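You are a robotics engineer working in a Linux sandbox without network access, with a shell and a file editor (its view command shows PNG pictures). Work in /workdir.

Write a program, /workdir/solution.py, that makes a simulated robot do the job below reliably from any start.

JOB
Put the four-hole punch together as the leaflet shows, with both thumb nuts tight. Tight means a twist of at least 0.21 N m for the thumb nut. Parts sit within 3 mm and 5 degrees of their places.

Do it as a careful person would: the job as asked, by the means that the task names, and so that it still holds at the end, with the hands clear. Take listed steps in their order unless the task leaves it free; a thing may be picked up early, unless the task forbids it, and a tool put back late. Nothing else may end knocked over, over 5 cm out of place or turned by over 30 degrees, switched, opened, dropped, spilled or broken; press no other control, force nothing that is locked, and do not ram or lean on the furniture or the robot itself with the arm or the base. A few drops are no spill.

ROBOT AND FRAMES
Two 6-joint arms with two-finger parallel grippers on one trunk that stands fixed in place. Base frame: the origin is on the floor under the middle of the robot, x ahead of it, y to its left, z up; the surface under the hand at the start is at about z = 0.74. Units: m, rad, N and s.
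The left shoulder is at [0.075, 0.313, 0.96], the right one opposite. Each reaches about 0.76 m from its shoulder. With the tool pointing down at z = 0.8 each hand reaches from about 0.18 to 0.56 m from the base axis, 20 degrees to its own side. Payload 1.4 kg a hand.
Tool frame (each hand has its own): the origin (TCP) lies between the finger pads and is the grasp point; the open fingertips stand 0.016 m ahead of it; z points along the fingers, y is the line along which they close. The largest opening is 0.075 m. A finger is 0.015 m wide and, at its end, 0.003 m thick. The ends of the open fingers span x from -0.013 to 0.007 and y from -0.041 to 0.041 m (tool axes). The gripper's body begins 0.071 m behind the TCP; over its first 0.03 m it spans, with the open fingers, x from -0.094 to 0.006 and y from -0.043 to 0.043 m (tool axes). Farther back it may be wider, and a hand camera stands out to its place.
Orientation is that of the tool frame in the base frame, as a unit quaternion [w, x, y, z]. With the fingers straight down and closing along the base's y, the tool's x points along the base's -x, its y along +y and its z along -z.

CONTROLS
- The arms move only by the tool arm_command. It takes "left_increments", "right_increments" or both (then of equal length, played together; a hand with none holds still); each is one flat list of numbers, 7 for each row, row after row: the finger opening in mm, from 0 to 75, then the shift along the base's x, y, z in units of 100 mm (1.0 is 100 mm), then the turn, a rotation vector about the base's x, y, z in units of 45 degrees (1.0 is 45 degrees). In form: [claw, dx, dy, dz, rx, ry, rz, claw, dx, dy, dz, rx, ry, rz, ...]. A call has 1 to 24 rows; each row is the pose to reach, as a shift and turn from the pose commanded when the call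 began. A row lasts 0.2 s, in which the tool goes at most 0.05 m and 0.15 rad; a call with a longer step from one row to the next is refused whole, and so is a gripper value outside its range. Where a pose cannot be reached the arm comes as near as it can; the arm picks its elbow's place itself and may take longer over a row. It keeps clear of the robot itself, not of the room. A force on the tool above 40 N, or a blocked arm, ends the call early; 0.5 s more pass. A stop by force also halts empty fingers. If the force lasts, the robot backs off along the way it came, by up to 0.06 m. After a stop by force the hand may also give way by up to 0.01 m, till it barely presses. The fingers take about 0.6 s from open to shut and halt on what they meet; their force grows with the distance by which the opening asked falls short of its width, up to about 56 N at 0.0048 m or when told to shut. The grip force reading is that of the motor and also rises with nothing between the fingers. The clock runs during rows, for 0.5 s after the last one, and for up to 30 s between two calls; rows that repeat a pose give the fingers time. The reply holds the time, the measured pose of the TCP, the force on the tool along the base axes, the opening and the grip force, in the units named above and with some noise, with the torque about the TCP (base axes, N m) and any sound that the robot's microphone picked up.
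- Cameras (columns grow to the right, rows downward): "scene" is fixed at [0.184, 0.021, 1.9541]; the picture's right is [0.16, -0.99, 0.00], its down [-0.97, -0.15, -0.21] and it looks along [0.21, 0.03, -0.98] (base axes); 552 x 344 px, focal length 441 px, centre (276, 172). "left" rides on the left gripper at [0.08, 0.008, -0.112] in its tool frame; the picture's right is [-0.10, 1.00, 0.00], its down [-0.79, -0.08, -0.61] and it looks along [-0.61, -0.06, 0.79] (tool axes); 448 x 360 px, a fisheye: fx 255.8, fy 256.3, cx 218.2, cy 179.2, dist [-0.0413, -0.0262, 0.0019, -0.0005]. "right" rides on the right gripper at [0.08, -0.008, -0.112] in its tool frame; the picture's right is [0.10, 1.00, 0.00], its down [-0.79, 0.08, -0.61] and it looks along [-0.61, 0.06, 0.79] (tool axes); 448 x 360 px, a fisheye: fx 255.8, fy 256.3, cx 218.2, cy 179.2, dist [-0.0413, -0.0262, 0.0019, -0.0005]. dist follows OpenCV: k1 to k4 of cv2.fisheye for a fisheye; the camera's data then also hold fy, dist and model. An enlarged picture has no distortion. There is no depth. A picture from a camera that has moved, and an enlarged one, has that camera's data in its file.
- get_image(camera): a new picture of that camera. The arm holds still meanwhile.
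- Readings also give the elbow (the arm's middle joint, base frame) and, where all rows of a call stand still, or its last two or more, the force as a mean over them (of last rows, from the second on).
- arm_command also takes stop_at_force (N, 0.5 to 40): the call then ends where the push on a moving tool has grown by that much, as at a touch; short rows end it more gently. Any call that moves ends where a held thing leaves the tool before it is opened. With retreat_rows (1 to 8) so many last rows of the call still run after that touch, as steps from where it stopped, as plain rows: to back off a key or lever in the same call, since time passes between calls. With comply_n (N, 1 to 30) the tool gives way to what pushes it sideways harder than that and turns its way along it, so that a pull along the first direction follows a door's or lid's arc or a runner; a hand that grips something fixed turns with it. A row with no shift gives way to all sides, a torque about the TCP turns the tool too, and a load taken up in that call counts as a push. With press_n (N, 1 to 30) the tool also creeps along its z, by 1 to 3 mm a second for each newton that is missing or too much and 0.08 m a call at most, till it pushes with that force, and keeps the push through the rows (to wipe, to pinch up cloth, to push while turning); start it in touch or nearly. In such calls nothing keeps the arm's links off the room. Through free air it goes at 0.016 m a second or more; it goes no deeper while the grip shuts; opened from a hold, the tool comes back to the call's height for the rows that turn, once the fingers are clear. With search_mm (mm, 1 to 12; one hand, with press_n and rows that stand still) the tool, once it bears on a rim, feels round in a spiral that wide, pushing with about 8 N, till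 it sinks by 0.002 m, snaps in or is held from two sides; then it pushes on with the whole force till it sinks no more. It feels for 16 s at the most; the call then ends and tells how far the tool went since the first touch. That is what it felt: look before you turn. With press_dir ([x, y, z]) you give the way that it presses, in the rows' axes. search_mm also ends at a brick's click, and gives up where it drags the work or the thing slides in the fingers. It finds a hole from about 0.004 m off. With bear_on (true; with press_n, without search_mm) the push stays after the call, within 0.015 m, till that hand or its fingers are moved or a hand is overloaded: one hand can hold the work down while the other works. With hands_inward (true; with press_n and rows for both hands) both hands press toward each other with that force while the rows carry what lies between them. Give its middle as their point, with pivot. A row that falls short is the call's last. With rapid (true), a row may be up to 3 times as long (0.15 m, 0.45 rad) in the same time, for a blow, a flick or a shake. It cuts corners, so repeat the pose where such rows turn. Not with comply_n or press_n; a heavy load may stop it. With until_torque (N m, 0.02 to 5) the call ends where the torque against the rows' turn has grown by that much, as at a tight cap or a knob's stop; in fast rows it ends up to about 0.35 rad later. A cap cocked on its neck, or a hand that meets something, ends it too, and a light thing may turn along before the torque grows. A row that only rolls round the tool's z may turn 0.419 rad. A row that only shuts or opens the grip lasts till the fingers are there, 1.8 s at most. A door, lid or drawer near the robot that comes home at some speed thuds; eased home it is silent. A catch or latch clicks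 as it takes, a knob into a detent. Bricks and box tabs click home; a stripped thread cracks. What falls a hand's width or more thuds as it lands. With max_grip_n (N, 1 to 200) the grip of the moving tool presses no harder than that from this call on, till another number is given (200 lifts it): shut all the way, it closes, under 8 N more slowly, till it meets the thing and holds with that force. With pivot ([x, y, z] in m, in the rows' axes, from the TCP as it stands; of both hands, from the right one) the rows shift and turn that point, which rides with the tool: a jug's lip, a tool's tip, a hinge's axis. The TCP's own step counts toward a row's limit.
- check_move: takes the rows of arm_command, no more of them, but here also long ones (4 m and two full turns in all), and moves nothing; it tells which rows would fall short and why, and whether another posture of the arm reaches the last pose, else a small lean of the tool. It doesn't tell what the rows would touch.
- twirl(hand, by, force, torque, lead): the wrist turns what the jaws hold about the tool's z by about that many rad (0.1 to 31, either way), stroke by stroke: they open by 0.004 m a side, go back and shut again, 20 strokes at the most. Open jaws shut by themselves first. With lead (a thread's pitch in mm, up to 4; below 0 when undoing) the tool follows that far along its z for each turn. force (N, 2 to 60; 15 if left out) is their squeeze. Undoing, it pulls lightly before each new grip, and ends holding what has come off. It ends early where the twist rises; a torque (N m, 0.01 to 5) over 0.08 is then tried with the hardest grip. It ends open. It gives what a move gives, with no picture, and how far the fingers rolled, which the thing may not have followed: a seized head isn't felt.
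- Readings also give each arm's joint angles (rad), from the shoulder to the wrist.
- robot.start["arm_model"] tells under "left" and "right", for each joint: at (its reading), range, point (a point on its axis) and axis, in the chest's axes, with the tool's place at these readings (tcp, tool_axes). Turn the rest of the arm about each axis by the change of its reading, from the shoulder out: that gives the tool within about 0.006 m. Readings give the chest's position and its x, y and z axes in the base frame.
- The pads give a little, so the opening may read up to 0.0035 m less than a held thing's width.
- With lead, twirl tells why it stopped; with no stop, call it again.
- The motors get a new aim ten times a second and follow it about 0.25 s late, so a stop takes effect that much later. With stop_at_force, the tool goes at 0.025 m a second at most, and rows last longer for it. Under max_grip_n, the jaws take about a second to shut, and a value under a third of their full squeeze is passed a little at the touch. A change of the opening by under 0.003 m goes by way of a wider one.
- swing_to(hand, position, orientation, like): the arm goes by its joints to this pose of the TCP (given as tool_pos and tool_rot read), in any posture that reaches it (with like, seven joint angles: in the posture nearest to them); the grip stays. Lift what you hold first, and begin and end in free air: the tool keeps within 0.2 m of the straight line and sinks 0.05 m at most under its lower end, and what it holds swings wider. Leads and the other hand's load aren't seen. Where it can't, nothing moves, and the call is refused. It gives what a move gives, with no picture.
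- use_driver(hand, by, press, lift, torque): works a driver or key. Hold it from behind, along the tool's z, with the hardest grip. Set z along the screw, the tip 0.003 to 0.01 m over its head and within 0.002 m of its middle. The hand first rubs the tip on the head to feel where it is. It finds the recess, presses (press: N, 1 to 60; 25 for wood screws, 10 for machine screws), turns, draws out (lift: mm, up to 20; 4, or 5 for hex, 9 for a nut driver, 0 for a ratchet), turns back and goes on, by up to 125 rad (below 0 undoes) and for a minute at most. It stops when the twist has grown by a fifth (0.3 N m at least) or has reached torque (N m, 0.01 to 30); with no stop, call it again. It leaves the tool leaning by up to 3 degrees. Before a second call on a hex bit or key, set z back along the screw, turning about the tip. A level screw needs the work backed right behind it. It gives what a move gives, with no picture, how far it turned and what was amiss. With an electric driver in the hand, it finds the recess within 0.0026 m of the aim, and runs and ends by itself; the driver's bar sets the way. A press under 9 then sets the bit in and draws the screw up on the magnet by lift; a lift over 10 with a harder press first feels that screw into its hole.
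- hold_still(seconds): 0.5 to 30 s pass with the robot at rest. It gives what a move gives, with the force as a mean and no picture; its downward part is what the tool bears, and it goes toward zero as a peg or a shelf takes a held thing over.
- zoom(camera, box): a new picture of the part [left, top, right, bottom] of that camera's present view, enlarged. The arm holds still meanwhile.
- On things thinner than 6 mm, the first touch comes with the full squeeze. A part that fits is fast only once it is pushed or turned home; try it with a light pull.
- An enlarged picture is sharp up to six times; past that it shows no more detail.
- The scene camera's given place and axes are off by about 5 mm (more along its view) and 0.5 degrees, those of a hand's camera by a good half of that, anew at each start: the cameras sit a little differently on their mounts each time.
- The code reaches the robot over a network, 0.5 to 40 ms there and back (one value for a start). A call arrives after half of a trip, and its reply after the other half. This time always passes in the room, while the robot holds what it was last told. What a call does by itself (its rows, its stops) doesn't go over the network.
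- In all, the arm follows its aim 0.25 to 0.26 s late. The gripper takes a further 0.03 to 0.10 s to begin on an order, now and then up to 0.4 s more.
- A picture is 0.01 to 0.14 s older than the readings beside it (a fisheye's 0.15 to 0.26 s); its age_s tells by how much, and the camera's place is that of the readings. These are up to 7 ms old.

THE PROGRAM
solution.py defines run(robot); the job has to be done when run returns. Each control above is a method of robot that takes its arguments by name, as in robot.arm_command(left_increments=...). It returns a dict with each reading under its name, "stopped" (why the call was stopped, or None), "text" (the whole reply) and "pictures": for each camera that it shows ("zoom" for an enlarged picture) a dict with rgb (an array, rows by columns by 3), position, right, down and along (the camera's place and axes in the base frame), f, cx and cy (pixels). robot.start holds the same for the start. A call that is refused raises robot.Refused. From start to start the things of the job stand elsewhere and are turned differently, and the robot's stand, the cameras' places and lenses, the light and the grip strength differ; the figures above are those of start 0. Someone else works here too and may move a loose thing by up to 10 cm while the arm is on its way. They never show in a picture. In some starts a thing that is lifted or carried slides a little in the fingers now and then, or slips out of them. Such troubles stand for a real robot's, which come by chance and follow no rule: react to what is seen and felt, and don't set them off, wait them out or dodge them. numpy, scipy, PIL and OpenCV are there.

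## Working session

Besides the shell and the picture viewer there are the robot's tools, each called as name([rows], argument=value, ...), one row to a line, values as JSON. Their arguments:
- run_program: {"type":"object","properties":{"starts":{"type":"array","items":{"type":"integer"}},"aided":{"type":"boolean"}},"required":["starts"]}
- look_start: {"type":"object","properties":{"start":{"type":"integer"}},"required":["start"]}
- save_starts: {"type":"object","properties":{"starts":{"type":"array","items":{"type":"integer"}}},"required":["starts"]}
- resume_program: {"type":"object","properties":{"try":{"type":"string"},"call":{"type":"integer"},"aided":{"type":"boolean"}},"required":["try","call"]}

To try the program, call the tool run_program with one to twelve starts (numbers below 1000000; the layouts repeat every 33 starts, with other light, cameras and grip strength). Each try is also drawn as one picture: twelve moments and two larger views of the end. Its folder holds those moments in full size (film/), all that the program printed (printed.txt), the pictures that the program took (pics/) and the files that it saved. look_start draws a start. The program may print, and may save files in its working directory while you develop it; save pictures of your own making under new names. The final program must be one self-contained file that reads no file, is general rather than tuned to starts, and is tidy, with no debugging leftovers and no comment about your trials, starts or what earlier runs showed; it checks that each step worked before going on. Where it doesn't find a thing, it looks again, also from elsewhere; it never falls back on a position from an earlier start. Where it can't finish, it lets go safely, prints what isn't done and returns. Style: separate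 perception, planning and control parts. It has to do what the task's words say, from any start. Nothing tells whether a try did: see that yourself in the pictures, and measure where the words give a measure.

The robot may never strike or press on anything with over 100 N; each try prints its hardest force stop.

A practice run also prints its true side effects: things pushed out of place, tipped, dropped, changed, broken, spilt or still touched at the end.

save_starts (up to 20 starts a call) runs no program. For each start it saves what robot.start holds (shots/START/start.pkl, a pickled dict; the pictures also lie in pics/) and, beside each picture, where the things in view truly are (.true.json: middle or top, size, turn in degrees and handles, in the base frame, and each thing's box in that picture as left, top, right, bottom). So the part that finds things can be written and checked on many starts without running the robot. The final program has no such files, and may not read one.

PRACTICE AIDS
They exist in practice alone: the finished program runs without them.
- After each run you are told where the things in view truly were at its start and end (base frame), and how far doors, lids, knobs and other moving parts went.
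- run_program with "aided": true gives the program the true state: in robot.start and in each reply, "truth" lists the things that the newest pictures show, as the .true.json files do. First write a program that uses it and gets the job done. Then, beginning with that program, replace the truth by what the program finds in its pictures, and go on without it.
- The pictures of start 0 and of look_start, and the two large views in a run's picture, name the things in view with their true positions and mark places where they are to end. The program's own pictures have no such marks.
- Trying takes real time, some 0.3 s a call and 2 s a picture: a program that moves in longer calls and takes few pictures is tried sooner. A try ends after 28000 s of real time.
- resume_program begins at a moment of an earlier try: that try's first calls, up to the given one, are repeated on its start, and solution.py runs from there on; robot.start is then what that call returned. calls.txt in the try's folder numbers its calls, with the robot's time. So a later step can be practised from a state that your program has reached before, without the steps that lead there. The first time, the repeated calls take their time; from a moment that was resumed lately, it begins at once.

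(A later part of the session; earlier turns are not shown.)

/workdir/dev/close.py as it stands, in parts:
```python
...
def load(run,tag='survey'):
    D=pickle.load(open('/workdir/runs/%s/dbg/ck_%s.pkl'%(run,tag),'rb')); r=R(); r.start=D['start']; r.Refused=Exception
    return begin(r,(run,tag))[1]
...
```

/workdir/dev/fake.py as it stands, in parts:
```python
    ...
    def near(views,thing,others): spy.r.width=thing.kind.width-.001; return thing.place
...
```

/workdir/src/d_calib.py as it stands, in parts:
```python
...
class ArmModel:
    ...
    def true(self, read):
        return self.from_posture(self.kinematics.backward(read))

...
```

View /tmp/s.png

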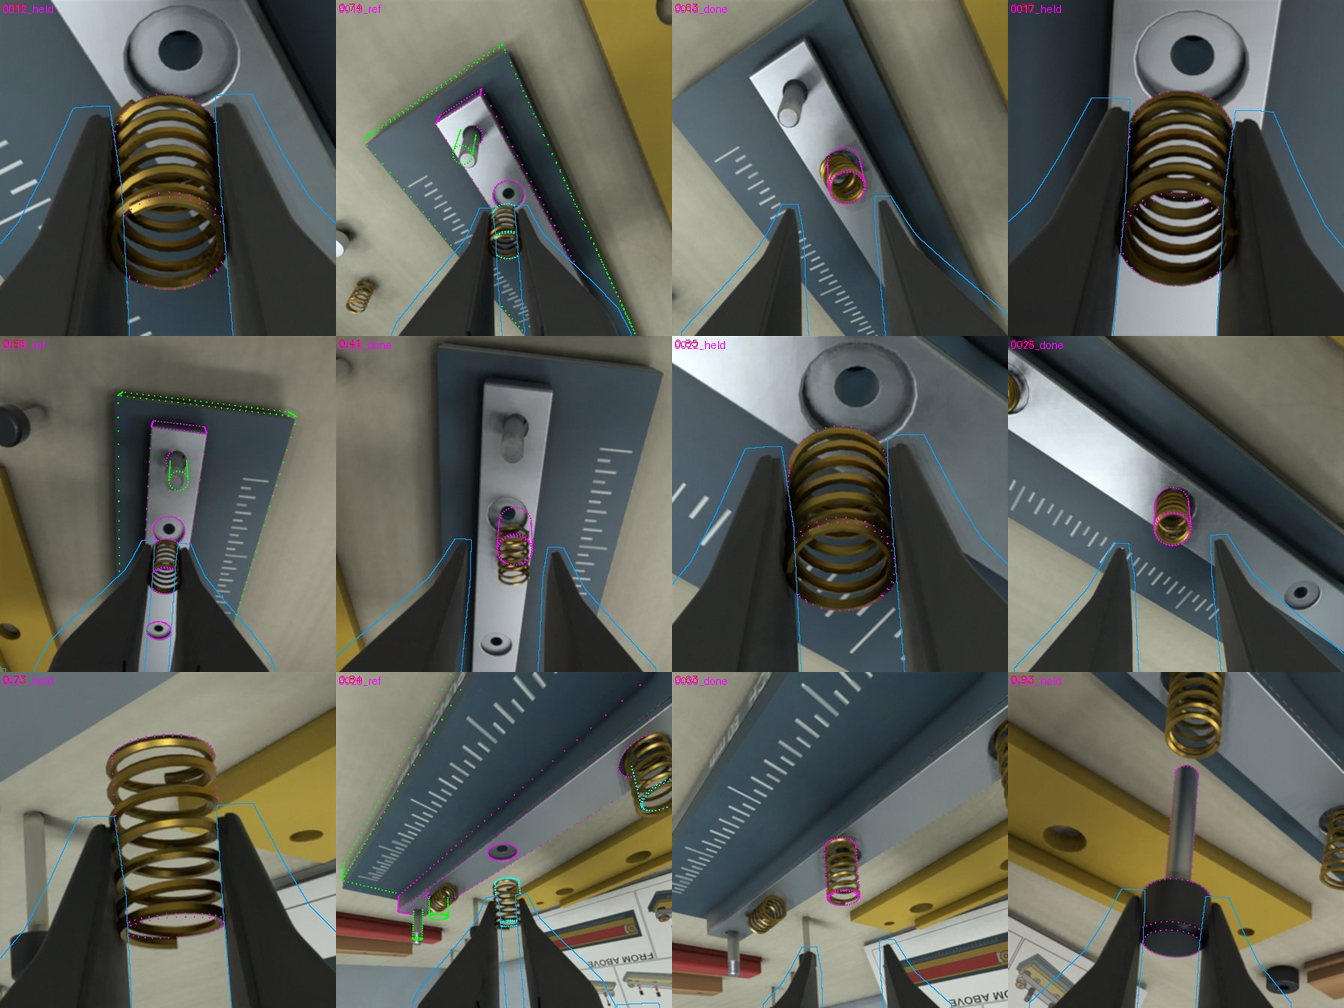

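```bash
cd /workdir; cat src/f_plan.py
```

```text
from e_scene import *  #DBG


# =============================================================================
# Planning: room for the hand, grasps, moves and routes
# =============================================================================

OPEN = 75 * MM
HOVER = 45 * MM


class Relief:
    """The height of all things over the table, widened by each of a few clearances."""

    CLEARANCES = np.array([0, 2, 4, 6, 10, 14, 20]) * MM

    def __init__(self, things):
        self.chart = Chart(2 * MM)
        heights = np.full(self.chart.shape, TABLE, np.float32)
        pieces = [(piece[:, 2].max() + (3 * MM if thing.kind.small and not thing.seated else 0), piece)
                  for thing in things for piece in thing.pieces]
        for top, piece in sorted(pieces, key=lambda pair: pair[0]):
            paint_hull(heights, self.chart.pixels(piece), float(top))
        self.layers = np.array([cv2.dilate(heights, self.chart.disc(c + 1e-6)).ravel() for c in self.CLEARANCES])

    def depths(self, poses, points):
        """For each layer and pose, how far the deepest of the points lies under the relief."""
        x, y, z = np.moveaxis(np.float32(poses[:, :3, :3]) @ np.float32(points.T) + np.float32(poses[:, :3, 3:]), 1, 0)
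        rows, columns = (np.clip((values - low) / self.chart.cell + 0.5, 0, size - 1).astype(np.int32)
                         for values, low, size in zip((x, y), self.chart.CORNER, self.chart.shape))
        cells = rows * self.chart.shape[1] + columns
        return np.array([(layer[cells] - z).max(1) for layer in self.layers])

    def room(self, model, tools, opening):
        """The clearance around the hand at each tool pose; below zero where it would touch."""
        fingers = self.depths(tools, Gripper.finger_skin(opening)) < -1.2 * MM
        body = self.depths(tools, Gripper.body_skin(model.mount)) < -4 * MM
        return np.r_[-MM, self.CLEARANCES][(fingers[:-2] & body[2:]).sum(0)]


def strain(model, tools):
    """A cost for how near each tool pose takes the arm to its limits."""
    posture = model.posture(tools)
    spare = np.minimum(posture - model.kinematics.low, model.kinematics.high - posture) - 0.03
    spare[..., 2] = np.minimum(spare[..., 2], (posture[..., 2] - 0.1) / 4)
    return np.where((spare > 0).all(-1), (0.1 / np.maximum(spare, 0.004)).sum(-1) ** 1.5 / 3, np.inf)


def rate(model, relief, tools, kind):
    """The cost of gripping or letting go of a part at each tool pose; infinite where that can't be done."""
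    flat = tools.reshape(-1, 4, 4)
    costs = np.full(len(flat), np.inf)
    some = np.flatnonzero(flat[:, 2, 2] < -0.15)
    if len(some):
        costs[some] = strain(model, flat[some]) + 0.3 * strain(model, raised(flat[some], HOVER))
    some = np.flatnonzero(np.isfinite(costs))
    for first in range(0, len(some), 300):
        batch = some[first:first + 300]
        room = relief.room(model, flat[batch], kind.width + 4 * MM)
        costs[batch] += np.interp(room / MM, [0, 2, 4, 6, 10], [12, 4, 1.5, 0.6, 0], left=np.inf)
    return costs.reshape(tools.shape[:-2])


def awkwardness(tools, ratings, kind):
    """A cost for fitting a part with a leaning hand, and for having little room to turn a nut."""
    lean = angle_between(tools[..., :3, 2], -UP)
    if kind is not NUT:
        return (lean / 0.3) ** 2
    share = np.isfinite(ratings).mean(1, keepdims=True)
    return np.where(lean < 0.3, (lean / 0.1) ** 2 + 40 * (0.55 - share).clip(0), np.inf)


def opening_for(model, relief, tool, kind):
    """An opening that shares the room at a tool pose between the fingers' insides and outsides."""
    return min(OPEN, kind.width + 5 * MM + max(0, relief.room(model, tool[None], kind.width + 4 * MM)[0]))


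@cache
def symmetries(kind):
    """The motions that leave a part looking the same."""
    middle = shift(kind.shape.middle)
    if not kind.small:
        return middle @ pose(about(2, np.pi * np.arange(1 + kind.reversible))) @ inverse(middle)
    spins = pose(about(2, np.radians(np.arange(0, 360, 12))))
    flip = middle @ pose(about(0, np.pi)) @ inverse(middle)
    return np.concatenate([spins, flip @ spins]) if kind.reversible else spins


SLANT_STEP = np.radians(7.5)


@cache
def grasps(kind):
    """Tool poses in a part's frame, in the order of their slant about the closing line, and a cost for each."""
    count = 7 if not kind.small else 12 if kind.reversible else 24
    poses, costs = [], []
    offsets = [0] if kind.small else np.array([0, -15, 15, -30, 30]) * MM
    for yaw, offset in itertools.product([0] if kind.small else [0, np.pi], offsets):
        for slant in np.arange(-count, count + 1) * SLANT_STEP:
            rotation = tool_rotation(yaw, slant)
            sine, cosine = abs(np.sin(slant)), abs(np.cos(slant))
            pad = 16 * MM - (5.5 - 6.5 * cosine) / sine * MM if kind.small and sine > 0.75 else 9 * MM
            corners = (np.array([(-7 * MM, 0, 16 * MM - pad), (6 * MM, 0, 16 * MM - pad)]) @ rotation.T)[:, 2]
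            upright = abs(slant) < np.pi / 2 + 0.01
            height = kind.grip - corners.min() if upright else kind.shape.height - 2.5 * MM - corners.max()
            poses.append(pose(rotation, [offset, kind.shape.middle[1], height]) @ shift([0, 0, -pad]))
            costs.append(min(slant ** 2, 1.5) + (offset / (12 * MM)) ** 2)
    return np.array(poses), np.array(costs)


@dataclass
class Station:
    """A pose at which a part is taken up or put down, and by how much it may lean when let go."""

    place: np.ndarray
    slack: float = 0.0
    final: bool = False


@dataclass
class Move:
    """One arm takes a part up at a tool pose and brings it to a station."""

    model: ArmModel
    tool: np.ndarray
    station: Station
    cost: float


class Planner:
    """Finds the cheapest way to bring a part to one of its places, by way of the table if need be."""

    RELAY_COST = 5.0

    def __init__(self, models, thing, others, bare):
        self.models, self.thing, self.kind = models, thing, thing.kind
        self.relief = Relief(others)
        self.bare = bare
        self.grasps, self.grasp_costs = grasps(self.kind)
        self._ratings = {}

    def tools(self, station):
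        return station.place @ symmetries(self.kind)[:, None] @ self.grasps

    def ratings(self, station):
        """The cost for each arm, symmetry and grasp at a station."""
        key = station.place.tobytes()
        if key not in self._ratings:
            tools = self.tools(station)
            self._ratings[key] = np.array([rate(model, self.relief, tools, self.kind) for model in self.models])
            if station.final:
                self._ratings[key] = 2 * self._ratings[key] + awkwardness(tools, self._ratings[key], self.kind)
        return self._ratings[key]

    def taking(self, station):
        return self.ratings(station).min(1) + self.grasp_costs

    def leaving(self, station):
        costs = self.ratings(station).min(1)
        steps = np.arange(-int(station.slack / SLANT_STEP), int(station.slack / SLANT_STEP) + 1)
        return ndimage.grey_erosion(costs, structure=-2.0 * steps[None] ** 2, mode="nearest")

    def free_spots(self, radius, most):
        """Well spread points on the bare table, around the middle, with that much free room."""
        chart = self.relief.chart
        taken = (self.relief.layers[0].reshape(chart.shape) > TABLE + MM) | ~self.bare
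        room = cv2.distanceTransform(np.uint8(~taken), cv2.DIST_L2, 3).ravel() * chart.cell
        cells = np.flatnonzero(room > radius)
        points = chart.point(cells)
        merit = np.minimum(room[cells], radius + 30 * MM) - 0.12 * np.linalg.norm(points - [0.35, 0], axis=1)
        spots = []
        while len(spots) < most and np.isfinite(merit).any():
            spots.append(points[merit.argmax()])
            merit[np.linalg.norm(points - spots[-1], axis=1) < 70 * MM] = -np.inf
        return spots

    def standing_relays(self):
        slack = {PIN: 0, SPRING: SLANT_STEP}.get(self.kind, 2 * SLANT_STEP)
        return [Station(on_table(*spot, 0), slack + 1e-6) for spot in self.free_spots(35 * MM, 24)]

    def lying_relays(self):
        lean = pose(about(1, np.radians(82 if self.kind is PIN else 90))) @ shift(-self.kind.shape.middle)
        lean = raised(lean, -carry(lean, self.kind.shape.corners)[:, 2].min())
        return [Station(on_table(*spot, yaw) @ lean, 3 * SLANT_STEP + 1e-6)
                for spot in self.free_spots(55 * MM, 6) for yaw in np.arange(6) * np.pi / 3]

    def bar_relays(self):
        places = on_table(*grid(np.arange(0.24, 0.6, 0.015), np.arange(-0.3, 0.31, 0.03),
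                                np.radians(np.arange(0, 180 if self.kind.reversible else 360, 15))).T)
        middle = self.kind.shape.middle
        skin = self.kind.shape.skin[self.kind.shape.skin[:, 2] == 0]
        places = places[self.relief.depths(places, skin)[4] < MM]
        ends = self.relief.chart.pixels(rotate(places[:, None], self.kind.shape.bounds) + places[:, None, :3, 3])
        ends = np.clip(ends.round().astype(int), 0, np.array(self.bare.shape[::-1]) - 1)
        places = places[self.bare[ends[..., 1], ends[..., 0]].all(1)]
        return [Station(place) for place in places[::1 + len(places) // 120]]

    def cheapest(self, goals, relays):
        start = Station(self.thing.place)
        stations = relays + goals
        taking = np.array([self.taking(station) for station in [start] + relays])
        leaving = np.array([self.leaving(station) for station in stations])
        moves = (taking[:, None] + leaving[None]).min((2, 3))
        to_go = np.r_[np.full(len(relays), np.inf), np.zeros(len(goals))]
        for _ in range(3):
            to_go[:len(relays)] = (moves[1:] + to_go).min(1) + self.RELAY_COST * (3 if self.kind is PIN else 1)
        best = (moves[0] + to_go).argmin()
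        arm, grasp = np.unravel_index((taking[0] + leaving[best]).argmin(), leaving[best].shape)
        tool = self.tools(start)[self.ratings(start)[arm, :, grasp].argmin(), grasp]
        return Move(self.models[arm], tool, stations[best], moves[0, best] + to_go[best])

    def first_move(self, goals):
        """The first move on the cheapest way to a goal; None if there is no way."""
        relays = []
        move = self.cheapest(goals, relays)
        for more, tolerable in ((self.standing_relays, 12), (self.lying_relays, 40)) if self.kind.small else (
                (self.bar_relays, 20),):
            if move.cost > tolerable and np.isfinite(self.taking(Station(self.thing.place))).any():
                relays += more()
                move = self.cheapest(goals, relays)
        return move if np.isfinite(move.cost) else None


def setting_down(model, relief, held, station):
    """The best tool pose for putting a part, held at a pose in the tool frame, down at a station."""
    steps = np.arange(-int(station.slack / 0.04), int(station.slack / 0.04) + 1) * 0.04
    hinge = unit(held.place[1, :3])
    leans = pose(turn(np.outer(steps, hinge)))
    places = station.place @ symmetries(held.kind)[:, None] @ leans
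    lowest = (places[..., 2, :3] @ held.shape.corners.T).min(-1) + places[..., 2, 3]
    places = raised(places, carry(station.place, held.shape.corners)[:, 2].min() - lowest)
    tools = places @ inverse(held.place)
    costs = rate(model, relief, raised(tools, 5 * MM), held.kind) + 2 * (steps / SLANT_STEP) ** 2
    return tools.reshape(-1, 4, 4)[costs.argmin()] if np.isfinite(costs.min()) else None


def spun(tool, point, angles):
    """A pose turned about the upright through a point."""
    return shift(point) @ pose(about(2, angles)) @ shift(-point) @ tool


def widest_stroke(model, relief, tool, point, opening):
    """The first and last angle of the longest clockwise turn that the hand can make about a point."""
    angles = np.radians(np.arange(360, -360, -5))
    tools = spun(tool, point, angles)
    runs, count = ndimage.label((strain(model, tools) < 4) & (relief.room(model, tools, opening) >= 0))
    if not count:
        return 0.0, 0.0
    return angles[runs == 1 + np.bincount(runs)[1:].argmax()][[0, -1]]


def pressing(model, relief, point):
    """The best tool pose for touching a point from above with the tips of the shut fingers."""
    rotations = tool_rotation(*grid(np.radians(np.arange(0, 360, 15)), np.radians([0, 15, 30, 45])).T)
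    tools = pose(rotations, point) @ shift([0, 0, -16 * MM])
    costs = strain(model, tools) + (angle_between(tools[:, :3, 2], -UP) / 0.3) ** 2
    costs[relief.room(model, raised(tools, 8 * MM), 0) < 4 * MM] = np.inf
    return tools[costs.argmin()] if np.isfinite(costs.min()) else None


def route(model, relief, start, end, points):
    """A dense path that takes the points, given in the tool frame, up over everything and down again."""
    first, last = model.posture(start), model.posture(end)
    first[2], last[2] = max(first[2], 0.1), max(last[2], 0.1)
    parts = np.linspace(0, 1, 50)[:, None]
    middle = (first + last) / 2
    tucked = np.r_[middle[0], 0.55, 1.25, 0.9, 0, middle[5]]
    options = []
    for pull in (0, 0.5, 1):
        path = model.from_posture(first + parts * (last - first) + pull * np.sin(np.pi * parts) * (tucked - middle))
        lowest = (path[:, 2, :3] @ points.T).min(1) + path[:, 2, 3]
        need = np.maximum(relief.depths(path, points)[-1] + 22 * MM, TABLE + 70 * MM - lowest).clip(0)
        lift = ndimage.uniform_filter1d(ndimage.maximum_filter1d(need, 15), 9)
        path = raised(path, lift)
        options.append((lift.max() + 0.04 * pull + 0.02 * np.isinf(strain(model, path)).sum(), len(options), path))
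    path = min(options)[2]
    return np.concatenate([line(start, path[0]), path, line(path[-1], end)])


def line(start, end):
    return twisted(start, np.linspace(0, 1, 11)[1:, None] * twist_between(start, end))
```

```bash
cd /workdir; for s in 6 8 12 14; do echo == $s; grep "PICK\|SETBACK\|FAILED\|found\|identify\|done\|lost" runs/029_start$s/log.txt | sed -e 's/ yaw [-0-9.]* err.*//' -e 's/done \([0-9.]*\) \[[^]]*\] \[[^]]*\]/done \1/' | cut -c1-6,16-150 | head -42; done
```

```text
== 6
   68  PICK guide bar right [ 391.9 -258.4  748. ] tilt 0 cost 1.9 pitch 15 final True
  153   done 0.97 no truth
  160  PICK spring left [226.2 466.8 754. ] tilt 0 cost 0.9 pitch 0 final True
  190   done 0.64 truth [460. 147. 786.] tilt 16
  190  PICK spring left [564.3 276.8 752.2] tilt 0 cost 1.6 pitch 0 final True
  222   done 0.17 truth [496.  59. 765.] tilt 90
  222  PICK spring left [205.2 298.7 753.2] tilt 0 cost 2.1 pitch 15 final True
  227   identify t1 247 c0.78 e0.85 | t15 66 c0.53 e0.68 | t16 56 c0.73 e0.86
  343  SETBACK the spring doesn't go into its seat
  358  PICK spring left [202.5 300.7 755.1] tilt 1 cost 2.1 pitch 14 final True
  362   identify t1 245 c0.75 e0.86 | t18 69 c0.72 e0.84 | t17 39 c0.49 e0.64
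  478  SETBACK the spring doesn't go into its seat
  493  PICK spring left [199.  303.9 752.5] tilt 1 cost 2.1 pitch 14 final True
  523   done 0.46 truth [435.  -9. 784.] tilt 0
  523  PICK spring left [554.7 114.  752. ] tilt 0 cost 3.0 pitch 23 final True
  553   done 0.64 truth [415. -81. 787.] tilt 0
  560  PICK pin right [ 387.9 -489.7  769.8] tilt 0 cost 1.0 pitch 0 final True
  648   done 0.71 truth [423. -88. 774.] tilt 0
  648  PICK pin right [ 442.  -547.9  764.5] tilt 0 cost 1.5 pitch 0 final True
  681   done 0.78 truth [434.  -9. 785.] tilt 1
  681  PICK pin right [ 617.9 -295.6  763.7] tilt 0 cost 3.2 pitch 22 final True
  727   done 0.20 truth [446.  68. 774.] tilt 0
  727  PICK pin right [ 667.9 -301.5  763.4] tilt 0 cost 6.3 pitch 37 final True
  759   done 0.85 truth [459. 148. 785.] tilt 1
  759  PICK handle bar right [ 320.4 -365.8  750. ] tilt 0 cost 2.6 pitch 15 final True
  886  SETBACK the handle bar doesn't go into its seat
  904  PICK handle bar right [ 319.  -366.5  748.2] tilt 0 cost 5.1 pitch 7 final True
== 8
   66  PICK guide bar right [ 487.8 -275.1  748. ] tilt 0 cost 3.9 pitch 8 final True
  133   done 0.99 no truth
  139  PICK spring left [403.5 380.4 753.2] tilt 0 cost 1.6 pitch 0 final True
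  171   done 0.52 truth [500.  74. 785.] tilt 12
  178  PICK spring right [369.2 -41.1 753.1] tilt 0 cost 2.0 pitch 15 final True
  208   done 0.24 truth [ 593. -143.  765.] tilt 90
  213  PICK spring left [659.8 296.6 753. ] tilt 0 cost 4.5 pitch 30 final True
  244   done 0.21 truth [553.   9. 765.] tilt 90
  244  SETBACK no spring can be reached
  314  FAILED no spring can be reached
== 12
   67  PICK guide bar right [ 459.6 -236.6  748. ] tilt 0 cost 1.4 pitch 8 final True
  132   done 0.98 no truth
  139  PICK spring left [367.2 469.3 753.4] tilt 0 cost 1.0 pitch 0 final True
  169   done 0.69 truth [474. 117. 785.] tilt 12
  169  PICK spring left [512.8 304.3 753.6] tilt 0 cost 1.5 pitch 0 final True
  202   done 0.66 truth [471.  38. 786.] tilt 20
  202  PICK spring left [203.3 780.6 759.3] tilt 0 cost 2.5 pitch 15 final True
  209   identify t0 26 c0.31 e0.09
  209  SETBACK the spring has gone from its place
  289  PICK spring left [645.2 319.  752.4] tilt 0 cost 4.2 pitch 30 final True
  320   done 0.75 truth [467. -42. 784.] tilt 0
  320  SETBACK no spring can be reached
  387  FAILED no spring can be reached
== 14
   67  PICK guide bar right [562.1 -70.6 748. ] tilt 0 cost 3.9 pitch 23 final True
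  133   done 0.95 no truth
  142   done 0.97 no truth
  150  PICK spring left [232.  419.7 753.6] tilt 0 cost 0.6 pitch 0 final True
  178   done 0.25 truth [461. 189. 753.] tilt 0
  178  PICK spring left [455.9 182.3 753.7] tilt 0 cost 0.8 pitch 0 final True
  205   done 0.44 truth [389.  81. 781.] tilt 90
  205  PICK spring left [181.  440.4 755.3] tilt 0 cost 1.7 pitch 7 final True
  212   identify t0 0 c0.00 e1.00 | t22 -150 c0.00 e1.00 | t22 -150 c0.00 e1.00
  212  SETBACK the spring has gone from its place
  244  found spring [460.5 155.5 745.9] tilt 89
  244  PICK spring left [654.1 409.3 751.1] tilt 0 cost 4.3 pitch 30 final True
  297   done 0.85 truth [383.  13. 786.] tilt 21
  297  SETBACK no spring can be reached
  361  FAILED no spring can be reached
```

```bash
cd /workdir; cat dev/close.py dev/sol.py dev/plan.py; sed -n 1,60p dev/lib.py; cat dev/fake.py
```

```text
import sys; sys.path.insert(0,'/workdir/dev'); import lib
from sol import *
class R: pass
def load(run,tag='survey'):
    D=pickle.load(open('/workdir/runs/%s/dbg/ck_%s.pkl'%(run,tag),'rb')); r=R(); r.start=D['start']; r.Refused=Exception
    return begin(r,(run,tag))[1]
if __name__=='__main__':
    s=int(sys.argv[1]); run='021_start%d'%s; scene=load(run); C=pickle.load(open('/workdir/runs/%s/dbg/close.pkl'%run,'rb'))
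    for side,i,post,op,pics,truth,tool in C:
        arm=[a for a in scene.arms if a.side==side][0]; t=scene.things[i]; DBG['robot'].truth=truth
        if not t.kind.small: continue
        V=Shot(arm.model,post,op,pics).views(); I=Inspection(V,scene.besides(t))
        b=carry(t.place,[0,0,t.shape.cylinders[-1,2:4].mean()])
        g=I.identify(b,[t.kind])
        n=show('c',V,[g.thing] if g else [],'%s p%.0f'%(t.kind.name,np.degrees(np.arccos(-tool[2,2]))))
        print(s,n,t.kind.name,'tilt %.0f'%np.degrees(t.tilt),' | '.join('t%.0f %.0f c%.2f e%.2f' % (np.degrees(g.thing.tilt), g.evidence, g.colour, g.edges) for g in I.ranking[:3]), (g.thing.middle-t.middle)*1e3 if g else None)
from mos import *
KN={k.name:k for k in BARS+SMALL_PARTS+(DIE_RACK,PIN_RACK,LEAFLET,TRUNK)}
def world(s): return [Thing(KN[n],p) for n,p in pickle.load(open(f'/tmp/w/world{s}.pkl','rb'))]
STEPS=[(DIE,HOLES,9),(BED,[0],16),(COLLAR,STUDS,26),(GUIDE,[0],38),(NUT,STUDS,54),(SPRING,HOLES,51),(PIN,HOLES,40),(HANDLE,[0],82)]
def desc(m,models,tool):
    q=m.posture(tool); return '%s pitch %3.0f elbow %.2f'%('LR'[models.index(m)],np.degrees(np.arccos(-tool[2,2])),q[2])
if __name__=='__main__':
  for s in map(int,sys.argv[1:]):
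    arms,S,T,things,fing=cal(s); W=world(s); models=[a.model for a in arms.values()]; bare=bare_table(S); base=W[0]
    print('== start',s,'base',base.place[:2,3]*1e3,'%.0f'%np.degrees(yaw_of(base.place)),'bare',np.ptp(np.argwhere(bare),axis=0)*2)
    for kind,xs,z in STEPS:
        goals=[Station(base.place@shift([x*MM,0,z*MM]),0,True) for x in xs]
        for t in [w for w in W if w.kind is kind]:
            for hop in range(4):
                t0=time.time(); others=[w for w in W if w is not t]; P=Planner(models,t,others,bare); m=P.first_move(goals)
                if not m: print('  FAIL',kind.name,t.middle*1e3,'tilt %.0f'%np.degrees(t.tilt),'take',P.taking(Station(t.place)).min(1),'leave',[P.leaving(g).min(1) for g in goals]); goals.pop(); W.remove(t); break
                held=Thing(kind,inverse(m.tool)@t.place); tool=setting_down(m.model,P.relief,held,m.station)
                if m.cost>float(os.environ.get("C",10)) or not m.station.final or tool is None: print('  %-10s'%kind.name,(t.middle[:2]*1e3).round(),'t%.0f'%np.degrees(t.tilt),'cost %.1f'%m.cost,desc(m.model,models,m.tool),'room %.0f'%(P.relief.room(m.model,m.tool[None],kind.width+.004)[0]*1e3),'->',(m.station.place[:2,3]*1e3).round(),desc(m.model,models,tool) if tool is not None else None,'%.1fs'%(time.time()-t0))
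                t.place=m.station.place
                if m.station.final: t.seated=True; goals=[g for g in goals if g is not m.station]; break
import sys,glob,re,types
def load(upto='y'):
    src=[f for f in sorted(glob.glob('/workdir/src/[a-y]_*.py')) if f.split('/')[-1][0]<=upto]
    m=types.ModuleType('sol'); sys.modules['sol']=m
    for i,f in enumerate(src):
        exec(compile(re.sub(r'(?m)^from [a-z]_\w+ import.*$','',open(f).read()),f,'exec'),m.__dict__)
        if i==0: exec(compile(open('/workdir/dev/dbg.py').read(),'dbg','exec'),m.__dict__)
    import os; m.DBG['dir']=os.environ.get('WDIR','/tmp/w'); os.makedirs('/tmp/w',exist_ok=True)
    return m
load()
import sys; sys.path.insert(0,'/workdir/dev'); import lib, close
import sol; from sol import *
def fake_scene(run='019_start7'):
    scene=close.load(run); spy=DBG['robot']; arms={a.side:a for a in scene.arms}
    pic=pickle.load(open('/workdir/runs/025_start7/dbg/held0002.pkl','rb'))['shots'][0][3][0]
    class Fake:
        Refused=Exception; width=0.02; t=0; stuck=False
        def __init__(s): s.aim={k:a.aim.copy() for k,a in arms.items()}; s.grip={k:.075 for k in arms}; s.start=spy.start
        def reply(s):
            r=dict(spy.start); r.update(stopped=None,text='',time=s.t)
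            for k in arms:
                r[k+'_tool_pos']=s.aim[k][:3,3]; r[k+'_tool_rot']=Rotation.from_matrix(s.aim[k][:3,:3]).as_quat(scalar_first=True); r[k+'_gripper_width']=s.grip[k] or s.width
            return r
        def arm_command(s,**kw):
            for k in arms:
                if k+'_increments' in kw:
                    R=np.reshape(kw[k+'_increments'],(-1,7)); assert 1<=len(R)<=24 and (R[:,0]>=0).all() and (R[:,0]<=75.0001).all()
                    P=twisted(s.aim[k],np.c_[R[:,4:]*np.pi/4,R[:,1:4]/10]); Q=np.concatenate([s.aim[k][None],P]); d=twist_between(Q[:-1],Q[1:]); f=3 if kw.get('rapid') else 1
                    assert np.linalg.norm(d[:,:3],axis=1).max()<.15*f and np.linalg.norm(d[:,3:],axis=1).max()<.05*f, d
                    s.aim[k]=P[-1]; s.grip[k]=R[-1,0]/1e3; s.t+=.5+.2*len(R)
            return s.reply()
        def swing_to(s,hand,position,orientation,like): s.aim[hand]=pose(Rotation.from_quat(orientation,scalar_first=True).as_matrix(),position); s.t+=2; return s.reply()
        def hold_still(s,seconds): s.t+=seconds; return s.reply()
        def zoom(s,camera,box):
            assert 0<=box[0]<box[2]<=448 and 0<=box[1]<box[3]<=360,box
            C=s.aim[camera]@arms[camera].given_mount; p=dict(pic); p.update(right=C[:3,0],down=C[:3,1],along=C[:3,2],position=C[:3,3],f=300); return dict(pictures=dict(zoom=p),time=s.t)
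    spy.r=Fake()
    real=sol.refine
    def refine(views,shape,place,*a,**k):
        f=real(views,shape,place,*a,**k); return Fit(place,f.information,0.9,0.3)
    sol.refine=refine
    sol.locate=lambda views,shape,place,spread,reach,others=(),swing=0,level=True: refine(views,shape,place,spread,reach,others)
    def near(views,thing,others): spy.r.width=thing.kind.width-.001; return thing.place
    sol.small_part_closely=sol.bar_closely=near
    return scene
if __name__=='__main__':
    scene=fake_scene(*sys.argv[1:]); DBG['twist']=2; job=Job(scene); open('/tmp/w/log.txt','w')
    Arm.SLACK=Arm.SLACK*0; land=Arm.land
    def fake_land(s,goal,speed=.04,press=0):
        if speed==.02 and not press: return
        land(s,goal,speed,press)
    Arm.land=fake_land
    for step in STEPS: job.carry_out(step); print(step.kind.name,DBG['t'],DBG['calls'],time.process_time())cat: dev/sol.py: No such file or directory
```

```bash
cd /workdir; cat src/e_scene.py
```

```text
from d_calib import *  #DBG


# =============================================================================
# Perception: finding the things on the table
# =============================================================================

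# The spread of a pose that is known to lie flat at its height.
LEVEL = np.array([1e-4, 1e-4, 0.05, 0.01, 0.01, 1e-5])


class Chart:
    """A grid over the table, seen from above: rows run along x, columns along y."""

    CORNER, SIZE = np.array([0.10, -0.80]), np.array([0.76, 1.60])

    def __init__(self, cell):
        self.cell = cell
        self.shape = tuple(np.round(self.SIZE / cell).astype(int))

    def point(self, index):
        """The x and y of a cell given by its flat index."""
        return self.CORNER + np.stack(np.unravel_index(index, self.shape), -1) * self.cell

    def pixels(self, points):
        return ((np.asarray(points)[..., :2] - self.CORNER) / self.cell)[..., ::-1]

    def disc(self, radius):
        steps = np.arange(-int(radius / self.cell), int(radius / self.cell) + 1) * self.cell
        return (np.hypot(*np.meshgrid(steps, steps)) <= radius).astype(np.uint8)

    def votes(self, sheets, height):
        """How many pictures show each material in each cell of the level plane at that height."""
        plane = np.array([[0, self.cell, self.CORNER[0]], [self.cell, 0, self.CORNER[1]],
                          [0, 0, TABLE + height], [0, 0, 1]])
        one_vote = np.eye(8, dtype=np.uint8).view(np.uint64)[:, 0]
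        total = np.zeros(self.shape, np.uint64)
        for sheet in sheets:
            warp = sheet.lens @ inverse(sheet.shot.tool @ sheet.shot.model.mount)[:3] @ plane
            total += one_vote[cv2.warpPerspective(sheet.materials, warp, self.shape[::-1],
                                                  flags=cv2.WARP_INVERSE_MAP | cv2.INTER_NEAREST)]
        return total.view(np.uint8).reshape(self.shape + (8,)).astype(np.float32)

    def shares(self, sheets, height, doubt=0.01):
        """The share of the pictures that show each material, less where there are few."""
        votes = self.votes(sheets, height)
        return votes / (votes[..., BARE:].sum(2, keepdims=True) + doubt)

    def match(self, share, box, yaws):
        """The level pose at which a rectangle is best filled by a share, and best stands out."""
        steps = np.arange(-0.21, 0.2101, self.cell)
        best = (-np.inf, None)
        near_robot = int((0.2 - self.CORNER[0]) / self.cell)
        for yaw in yaws:
            local = grid(steps, steps) @ about(2, yaw)[:2, :2]
            outside = (np.abs(local - box[:2].mean(1)) - np.diff(box[:2])[:, 0] / 2).max(1)
            inner, rim = outside < 0, (outside >= 0) & (outside < 14 * MM)
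            kernel = np.float32(inner / inner.sum() - 0.7 * rim / rim.sum()).reshape(len(steps), -1)
            response = cv2.filter2D(share, -1, kernel, borderType=cv2.BORDER_REPLICATE)
            response[:near_robot] = 0
            if response.max() > best[0]:
                best = (response.max(), on_table(*self.point(response.argmax()), yaw))
        return best


@dataclass
class Sheet:
    """The materials in one picture, less those that known things account for."""

    shot: Shot
    lens: np.ndarray
    materials: np.ndarray


def sheets_of(shots, known=()):
    return [Sheet(shot, np.array([[view.focal, 0, view.centre[0]], [0, view.focal, view.centre[1]], [0, 0, 1]]),
                  view.unexplained(known)) for shot in shots for view in shot.views()]


def align_wrist(model, shots):
    """Find the wrist's offsets roughly: those at which the pictures agree best on the coloured things."""
    chart, sheets = Chart(7 * MM), sheets_of(shots)

    def agreement(offsets):
        model.errors = model.USUAL.copy()
        model.errors[3:6] = offsets
        model.errors[9:12] -= model.miss_in_middle(model.errors)
        votes = chart.votes(sheets, 12 * MM)
        coloured = votes[..., BLUE:STEEL]
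        return (coloured * (coloured - 1)).sum() / (1 + ((votes[..., BARE:].sum(2) - 1) * coloured.sum(2)).sum())

    best = np.zeros(3)
    for joint, step, count in ((0, 0.03, 7), (1, 0.02, 5), (2, 0.02, 5), (0, 0.012, 3), (1, 0.01, 2), (2, 0.01, 2)):
        best = max(best + np.outer(np.arange(-count, count + 1) * step, np.eye(3)[joint]), key=agreement)
    agreement(best)


def spot_large(shots, kind, known):
    """A rough place for a bar or a rack by its colour; None if there is no such patch."""
    chart, box = Chart(6 * MM), kind.shape.boxes[0]
    share = chart.shares(sheets_of(shots, known), 0.7 * box[2, 1], 0.3)[..., kind.materials[0]]
    for thing in known:
        if thing.kind.materials[0] == kind.materials[0]:
            share = np.ascontiguousarray(share)
            paint_hull(share, chart.pixels(thing.pieces[0]), 0)
    score, place = chart.match(np.ascontiguousarray(share), box, np.radians(np.arange(-90, 90, 3)))
    log('spot', kind.name, '%.2f' % score, place[:2, 3] * 1e3, '%.0f' % np.degrees(yaw_of(place)))  #DBG
    return Thing(kind, place) if score > 0.3 else None


def end_for_end(thing):
    """The pose of a bar turned round within its own outline."""
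    middle = shift(thing.shape.middle)
    return thing.place @ middle @ pose(about(2, np.pi)) @ inverse(middle)


def sight(shots, things, reach, swing=0.0):
    """Find bars and racks by their edges in each shot that shows enough of them."""
    sightings = []
    for shot in shots:
        for thing in things:
            views = [view.crop(thing.bounds, reach + 0.2 * swing) for view in shot.views() if view.takes_in(thing)]
            others = [other for other in things if other is not thing]
            if sum(Trace.of(view, thing.shape, thing.place, others).lengths.sum() for view in views) > 350:
                fit = locate(views, thing.shape, thing.place, [0.02] * 3 + [reach] * 3, reach, others, swing)
                if fit.share > 0.45:
                    sightings.append(Sighting.of(shot.model, shot.posture, thing, views[0].camera, fit))
    return sightings


def best_reading(shots, choices, others=()):
    """Of several things that fill one outline, the one whose holes the pictures show."""
    scores = np.zeros(len(choices))
    nudges = grid([0], [0], [0], *[[-1.5 * MM, 0, 1.5 * MM]] * 2, [0])
    for view in views_of(shots):
        view = view.crop(choices[0].bounds, 5 * MM)
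        for index, thing in enumerate(choices):
            holes = Shape(rims=thing.shape.rims / MM)
            length = Trace.of(view, holes, thing.place, others).lengths.sum()
            if length > 20:
                scores[index] += length * (edge_scores([view], holes, thing.place, nudges, MM, others).max() - 0.3)
    log('reading', [t.kind.name for t in choices], scores)  #DBG
    return choices[scores.argmax()]


def right_way_round(shots, thing, kinds, others):
    ways = [Thing(kind, place) for kind in kinds for place in (thing.place, end_for_end(thing))]
    return best_reading(shots, ways, others)


def find_bars(models, shots, known):
    """Find the four bars, and calibrate the arms by them."""
    bars = []
    for kind in (BASE, BED, HANDLE, GUIDE):
        bars += filter(None, [spot_large(shots, kind, known + bars)])
    calibrate(models, sight(shots, bars, 18 * MM, 0.04))
    for bar in bars:
        if not bar.kind.reversible:
            bar.place = right_way_round(shots, bar, [bar.kind], [other for other in bars if other is not bar]).place
    calibrate(models, sight(shots, bars, 5 * MM))
    return bars


def find_bar(shots, kind, known):
    """Find one bar with arms that are already calibrated; None if it isn't seen."""
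    bar = spot_large(shots, kind, known)
    if bar:
        views = best_views(shots, bar.middle, 0.22, 6)
        bar.place = locate(views, bar.shape, bar.place, LEVEL, 12 * MM, known, 0.04).place
        bar = bar if kind.reversible else right_way_round(shots, bar, [kind], known)
    return bar


def find_racks(shots, known):
    racks = []
    while len(racks) < 2 and (rack := spot_large(shots, DIE_RACK, known + racks)):
        views = best_views(shots, rack.middle, 0.15, 6)
        rack.place = refine(views, Shape([PLATE]), rack.place, LEVEL, 6 * MM, known).place
        racks.append(right_way_round(shots, rack, (DIE_RACK, PIN_RACK), known))
    return racks


def find_leaflet(shots, known):
    """Find the leaflet by the red bars in its lowest row of pictures, then by its lines."""
    chart = Chart(6 * MM)
    share = np.ascontiguousarray(chart.shares(sheets_of(shots, known), 47 * MM, 0.5)[..., RED])
    score, place = chart.match(share, np.array([[16, 38], [-177, 85]]) * MM, np.radians(np.arange(-30, 31, 3)))
    views = best_views(shots, carry(place, [0.04, 0, 0.07]), 0.35, 5, known)
    fit = locate(views, LEAFLET.shape, place @ LEAFLET_LEAN, LEVEL, 70 * MM, known, 0.15)
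    log('leaflet %.2f %.2f' % (score, fit.share), place[:2, 3] * 1e3, fit.place[:2, 3] * 1e3, '%.0f' % np.degrees(yaw_of(fit.place)))  #DBG
    return Thing(LEAFLET, fit.place) if fit.share > 0.35 else None


def bare_table(shots):
    """A mask, on the finest chart, of where the table top is."""
    chart = Chart(8 * MM)
    bare = np.uint8(chart.shares(sheets_of(shots), 0, 0.5)[..., BARE] > 0.6)
    _, labels, sizes, _ = cv2.connectedComponentsWithStats(cv2.morphologyEx(bare, cv2.MORPH_OPEN, chart.disc(16 * MM)))
    top = np.zeros(Chart(2 * MM).shape, np.uint8)
    paint_hull(top, 4 * np.argwhere(labels == 1 + sizes[1:, cv2.CC_STAT_AREA].argmax())[:, ::-1], 1)
    return top > 0


def best_views(shots, point, radius, count, others=()):
    """The views that show a point in the most detail, cropped to a radius around it."""
    around = point + grid(*[[-8 * MM, 8 * MM]] * 2, [0])
    ranked = []
    for view in views_of(shots):
        if view.local(point)[2] > 0.05 and view.shows(view.project(around)).all():
            hidden = np.zeros(len(around), bool)
            for other in others:
                if np.linalg.norm(other.middle - point) < 0.25:
                    hidden |= other.hides(around, view.eye)
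            size = np.linalg.norm(point - view.eye) / view.focal
            ranked.append((size * (1 + 2 * hidden.mean()), len(ranked), view))
    return [view.crop([point], radius) for _, _, view in sorted(ranked)[:count]]


# -- small parts ----------------------------------------------------------------

# How much each material at a pixel speaks for a piece of a small part; bright steel mirrors what is near.
LOOKS_MIRROR = np.array([0, 0, 0, -0.1, -0.1, -0.05, 0.6, 0])
LOOKS_STEEL = np.array([0, -0.1, 0, -0.5, -0.5, -0.3, 1, 0.1])
LOOKS_BLACK = np.array([0, -0.8, 0.4, -1, -1, -1, 0.4, 1])
LOOKS_BRASS = np.array([0, -1, -1, 1, -1, -0.3, -0.7, -0.3])
LOOKS_WIRE = np.array([0, -0.3, -0.5, 1, -0.5, 0, -0.3, 0])
LOOKS = {DIE: (LOOKS_MIRROR, LOOKS_STEEL), COLLAR: (LOOKS_BLACK,), NUT: (LOOKS_BRASS, LOOKS_BRASS),
         SPRING: (LOOKS_WIRE,), PIN: (LOOKS_MIRROR, LOOKS_BLACK)}
CLEAR_EVIDENCE = {DIE: 220, COLLAR: 450, NUT: 700, SPRING: 250, PIN: 200}


def tipped_axes(kind):
    """Directions in which the axis of a small part can point when it leans or lies."""
    tilts = {PIN: (30, 45, 58, 70, 82, 110), DIE: (22, 90, 110), NUT: (20, 125)}.get(kind, (22, 90))
    axes = []
    for tilt in np.radians(tilts):
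        count = round((36 if kind is PIN else 14) * np.sin(tilt))
        axes += [about(2, yaw) @ about(1, tilt) @ UP for yaw in np.arange(count) * 2 * np.pi / count]
    return axes


@dataclass
class Guess:
    """A small part that may be there, the evidence for it, and by how many pixels each view disagrees."""

    thing: Thing
    evidence: float
    colour: float
    edges: float
    nudges: list

    @property
    def plausible(self):
        return self.evidence > 85 and self.edges > (0.17 if self.thing.kind is SPRING else 0.3)

    @property
    def clear(self):
        return self.evidence > CLEAR_EVIDENCE[self.thing.kind] and self.edges > 0.5


class Inspection:
    """Weighs what a few views show at one spot against the known kinds of small part."""

    STEP = 1.2 * MM
    OFFSETS = grid(*[np.arange(-8, 9)] * 2)

    def __init__(self, views, others):
        self.views = views
        self.others = [other for other in others if any(view.takes_in(other) for view in views)]
        self.materials = [view.unexplained(self.others) for view in views]

    def maps(self, view, materials, thing):
        """For each offset across a view: the area of fitting colour and the length of fitting edge.

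        Beside each stands the most that it could be; all are in millimetres.
        """
        size = view.pixel_size(thing.middle)
        step, pieces = self.STEP / size, thing.pieces
        corner = view.project(thing.middle) - 32 * step
        canvas = np.zeros((65, 65), np.uint8)
        for index in np.argsort([-np.linalg.norm(piece.mean(0) - view.eye) for piece in pieces]):
            paint_hull(canvas, (view.project(pieces[index]) - corner) / step, int(index) + 1)
        rows, columns = np.nonzero(cv2.erode(canvas, np.ones((2, 2), np.uint8)))
        looks = np.array(LOOKS[thing.kind])[canvas[rows, columns] - 1] * (self.STEP / MM) ** 2
        moves = self.OFFSETS[:, None] * step
        pixels = np.float32(corner + (np.c_[columns, rows] - 0.5) * step) + np.float32(moves)
        seen = cv2.remap(materials, pixels, None, cv2.INTER_NEAREST, borderValue=HIDDEN)
        trace = Trace.of(view, thing.shape, thing.place, self.others).thinned(120)
        edges = trace.support(trace.pixels + moves, self.STEP) if len(trace.points) else 0 * moves[:, 0, 0]
        return np.stack(np.broadcast_arrays(looks[np.arange(len(rows)), seen].sum(1), looks.max(1).sum(),
                                            edges * size / MM, trace.lengths.sum() * size / MM), -1)

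    def weigh(self, thing, shifts):
        """The best of some shifts for a thing; each view may be off by a little."""
        weight = 1.0 if thing.kind is SPRING else 4.0
        lowest = thing.corners[:, 2].min() + shifts[:, 2] - TABLE
        total = -1500 * np.maximum(lowest, 0) - 50000 * np.maximum(-lowest - 1.5 * MM, 0)
        choices = []
        for view, materials in zip(self.views, self.materials):
            maps = self.maps(view, materials, thing)
            step = self.STEP / view.pixel_size(thing.middle)
            moves = (view.project(thing.middle + shifts) - view.project(thing.middle)) / step
            nudges = self.OFFSETS - moves[:, None]
            scores = maps @ [1, 0, weight, -0.33 * weight] - 12 * np.square(nudges).sum(2)
            total += scores.max(1) / len(self.views)
            choices.append((maps[scores.argmax(1)], nudges[np.arange(len(shifts)), scores.argmax(1)] * step))
        best = total.argmax()
        colour, area, edges, length = sum(maps[best] for maps, _ in choices) + 1e-9
        return Guess(Thing(thing.kind, shift(shifts[best]) @ thing.place), total[best], colour / area, edges / length,
                     [nudges[best] for _, nudges in choices])

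    def polish(self, guess, tilt):
        """Fit a guess to the edges; the tilt is how freely its axis may turn."""
        thing = guess.thing
        views = [view.nudged(nudge) for view, nudge in zip(self.views, guess.nudges)]
        fit = refine(views, thing.shape, thing.place, [tilt] * 3 + [0.002, 0.002, 0.001], 1.5 * MM, self.others)
        return self.weigh(Thing(thing.kind, fit.place), np.zeros((1, 3)))

    def with_axis(self, kind, axis, point):
        """The best guess for a part that rests with its bulk near a point; None if that is too high or low."""
        bottom, top = kind.shape.cylinders[-1, 2:4]
        place = pose(rotation_onto(UP, axis), point) @ shift([0, 0, -(bottom + top) / 2])
        clear = carry(place, kind.shape.corners)[:, 2].min() - TABLE
        if abs(axis[2]) > 0.99 or -10 * MM < clear < 15 * MM:
            steps = np.arange(-3, 4) * 2 * MM
            return self.weigh(Thing(kind, raised(place, -clear)), grid(steps, steps, np.arange(3) * 2.5 * MM))

    def propped(self, thing):
        """Whether a part that leans has something to lean on."""
        if abs(thing.place[2, 2]) < 0.35:
            return True
        return any(other.contains(thing.corners, 4 * MM).any() for other in self.others)

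    def identify(self, point, kinds):
        """The most likely small part near a point; None if nothing fits."""
        standing = [self.with_axis(kind, axis, point) for kind in kinds
                    for axis in ([UP] if kind.reversible else [UP, -UP])]
        guesses = [self.polish(guess, 0.01) for guess in standing if guess]
        best = max(guesses, key=lambda guess: guess.evidence, default=None)
        if best and best.edges > 0.15 and best.evidence > -20 and not best.clear:
            tipped = [self.with_axis(kind, axis, point) for kind in kinds for axis in tipped_axes(kind)]
            for guess in sorted(filter(None, tipped), key=lambda guess: -guess.evidence)[:4]:
                guess = self.polish(self.polish(guess, 0.15), 0.15)
                guess.evidence -= 15 if self.propped(guess.thing) else 150
                guesses.append(guess)
        self.ranking = sorted(guesses, key=lambda guess: -guess.evidence)  #DBG
        best = max(guesses, key=lambda guess: guess.evidence, default=None)
        return best if best and best.plausible else None


def blobs(shots, known):
    """Points where the pictures agree on a small patch that nothing known accounts for.

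    Each comes with its clearness and the kinds of part that have its colour, the clearest first.
    """
    chart, sheets, found = Chart(3 * MM), sheets_of(shots, known), []
    heights = np.array([6, 12, 17, 23, 31, 43, 50]) * MM
    palettes = ((STEEL, (DIE, COLLAR)), (BLACK, (COLLAR, PIN, DIE)), (YELLOW, (NUT, SPRING)))
    core, ring = chart.disc(6.5 * MM), chart.disc(27 * MM) - np.pad(chart.disc(18 * MM), 3)
    kernel = np.float32(np.pad(core, 7) / core.sum() - 1.6 * ring / ring.sum())
    layers = [chart.shares(sheets, height, 1.0) for height in heights]
    for material, kinds in palettes:
        stack = np.array([cv2.filter2D(layer[..., material], -1, kernel) for layer in layers])
        response = stack.max(0)
        for index in np.flatnonzero((response > 0.2) & (response == cv2.dilate(response, chart.disc(12 * MM)))):
            height = heights[stack.reshape(len(heights), -1)[:, index].argmax()]
            found.append((response.flat[index], np.r_[chart.point(index), TABLE + height], kinds))
    return sorted(found, key=lambda blob: -blob[0])


def find_small_parts(shots, known, wanted):
    """The small parts that the shots show besides the known things; wanted counts them by kind."""
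    parts, wanted, misses = [], dict(wanted), 0
    for clearness, point, kinds in blobs(shots, known):
        kinds = [kind for kind in kinds if wanted.get(kind)]
        if not kinds or any(part.contains(point[None], 5 * MM)[0] for part in parts) or any(
                thing.contains(point[None], 0)[0] for thing in known):
            continue
        views = best_views(shots, point, 55 * MM, 4, known + parts)
        inspection = Inspection(views, known + parts)
        guess = inspection.identify(point, kinds) if len(views) > 1 else None
        if len(views) > 1: log('blob %.2f' % clearness, (point - TABLE * UP) * 1e3, len(views), 'OK' if guess else '--', ' | '.join('%s t%.0f %.0f c%.2f e%.2f' % (g.thing.kind.name, np.degrees(g.thing.tilt), g.evidence, g.colour, g.edges) for g in inspection.ranking[:3]))  #DBG
        if guess:
            parts.append(guess.thing)
            wanted[guess.thing.kind] -= 1
        misses += guess is None
        if misses > 40:
            break
    return parts
```

```bash
cd /workdir; cat > /tmp/r.py <<'E'
import json,glob,numpy as np,collections
np.set_printoptions(precision=0,suppress=True)
far=[];near=[];bases=[]
for s in range(20):
    seen={}
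    for f in glob.glob(f'shots/{s}/pics/*.true.json'):
        T=json.load(open(f)); T=T if isinstance(T,list) else T.get('things',T)
        for t in T:
            if 'centre' in t: seen[(t['name'],tuple(np.round(t['centre'],2)))]=t
    for t in seen.values():
        c=np.array(t['centre']); r=min(np.hypot(c[0]-.075,c[1]-y) for y in(.313,-.313))
        if t['name'] in('punch die','return spring','punch pin','spacer collar','thumb nut'):
            if r>.64: far.append((round(r*1e3),s,t['name'][-6:],int(c[0]*1e3),int(c[1]*1e3)))
            if c[0]<.215: near.append((int(c[0]*1e3),s,t['name'][-6:],int(c[1]*1e3)))
        if t['name']=='punch base': bases.append((s,int(c[0]*1e3),int(c[1]*1e3),int(t['yaw'])))
print(sorted(far)[::-1]);print(sorted(near));print(bases)
E
python3 /tmp/r.py; grep "thing " runs/029_start12/log.txt | grep spring | cut -c16-90;  grep "blob" runs/029_start12/log.txt | grep spring | cut -c16-150 | head -12; python3 -c "
import json,glob
print({tuple(t['centre']) for f in glob.glob('shots/12/pics/*.true.json') for t in json.load(open(f)) if t['name']=='return spring'})"
```

```text
[(711, 17, 'collar', 785, 346), (693, 8, 'spring', 768, 290), (690, 7, 'ch pin', 762, -244), (679, 11, 'ch pin', 741, -444), (659, 8, 'ch pin', 734, -299), (649, 19, 'ch die', 723, 350), (649, 11, 'spring', 704, 154), (646, 16, 'ch pin', 638, -629), (645, 0, 'collar', 690, 508), (643, 18, 'ch die', 658, -41), (642, 7, 'ch pin', 717, -323), (640, 17, 'collar', 713, 364)]
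[(180, 14, 'spring', 438), (182, 1, 'spring', 227), (185, 16, 'collar', 100), (201, 16, 'spring', -94), (205, 10, 'spring', 456), (206, 6, 'spring', 299)]
[(0, 465, 50, -90), (1, 354, -172, 148), (2, 448, -31, -89), (3, 418, 22, -91), (4, 463, -67, -90), (5, 443, 49, -95), (6, 454, 27, 81), (7, 486, 45, -83), (8, 537, -41, 101), (9, 465, -50, -90), (10, 365, 50, -90), (11, 470, -155, -88), (12, 456, -1, -92), (13, 444, -159, -89), (14, 371, 55, -92), (15, 469, -61, -89), (16, 378, -216, 170), (17, 346, 54, -98), (18, 465, -80, -90), (19, 470, 44, -91)]
 thing spring [367.2 469.3 753.4] yaw -0 tilt 0
 thing spring [645.2 319.  752.4] yaw 0 tilt 0
 thing spring [512.8 304.3 753.6] yaw -0 tilt 0
 thing spring [203.3 780.6 759.3] yaw -0 tilt 0
 blob 0.81 [367. 469.  12.] 4 OK spring t0 374 c0.83 e0.71 | thumb nut t180 66 c-0.06 e0.46 | thumb nut t0 -34 c-0.07 e0.37
 blob 0.73 [643. 319.   6.] 4 OK spring t0 364 c0.71 e0.60 | thumb nut t180 55 c0.03 e0.38 | thumb nut t0 12 c0.05 e0.31
 blob 0.70 [ 343. -167.    6.] 4 OK thumb nut t0 948 c0.94 e0.67 | thumb nut t180 843 c0.93 e0.54 | spring t0 333 c0.88 e0.24
 blob 0.68 [511. 304.  12.] 4 OK spring t0 310 c0.75 e0.45 | spring t18 107 c0.60 e0.23 | spring t22 100 c0.58 e0.32
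 blob 0.48 [511. 256.  43.] 4 -- spring t0 -29 c0.00 e0.05
 blob 0.44 [ 577. -287.   43.] 4 -- spring t0 -30 c0.00 e0.02
 blob 0.38 [ 361. -254.   50.] 4 -- spring t0 -62 c-0.08 e0.05
 blob 0.32 [634. 274.  31.] 4 -- spring t0 -14 c0.00 e0.21
 blob 0.31 [ 562. -329.   43.] 4 -- spring t0 -66 c-0.08 e0.13
 blob 0.31 [100. 739.  50.] 2 -- spring t0 -221 c-0.30 e0.04
 blob 0.30 [244. 679.   6.] 4 -- spring t0 -11 c0.05 e0.11
 blob 0.27 [ 241. -446.    6.] 4 -- spring t0 -23 c0.04 e0.07Traceback (most recent call last):
  File "<string>", line 3, in <module>
    print({tuple(t['centre']) for f in glob.glob('shots/12/pics/*.true.json') for t in json.load(open(f)) if t['name']=='return spring'})
                                                                                                             ~^^^^^^^^
TypeError: string indices must be integers, not 'str'
```

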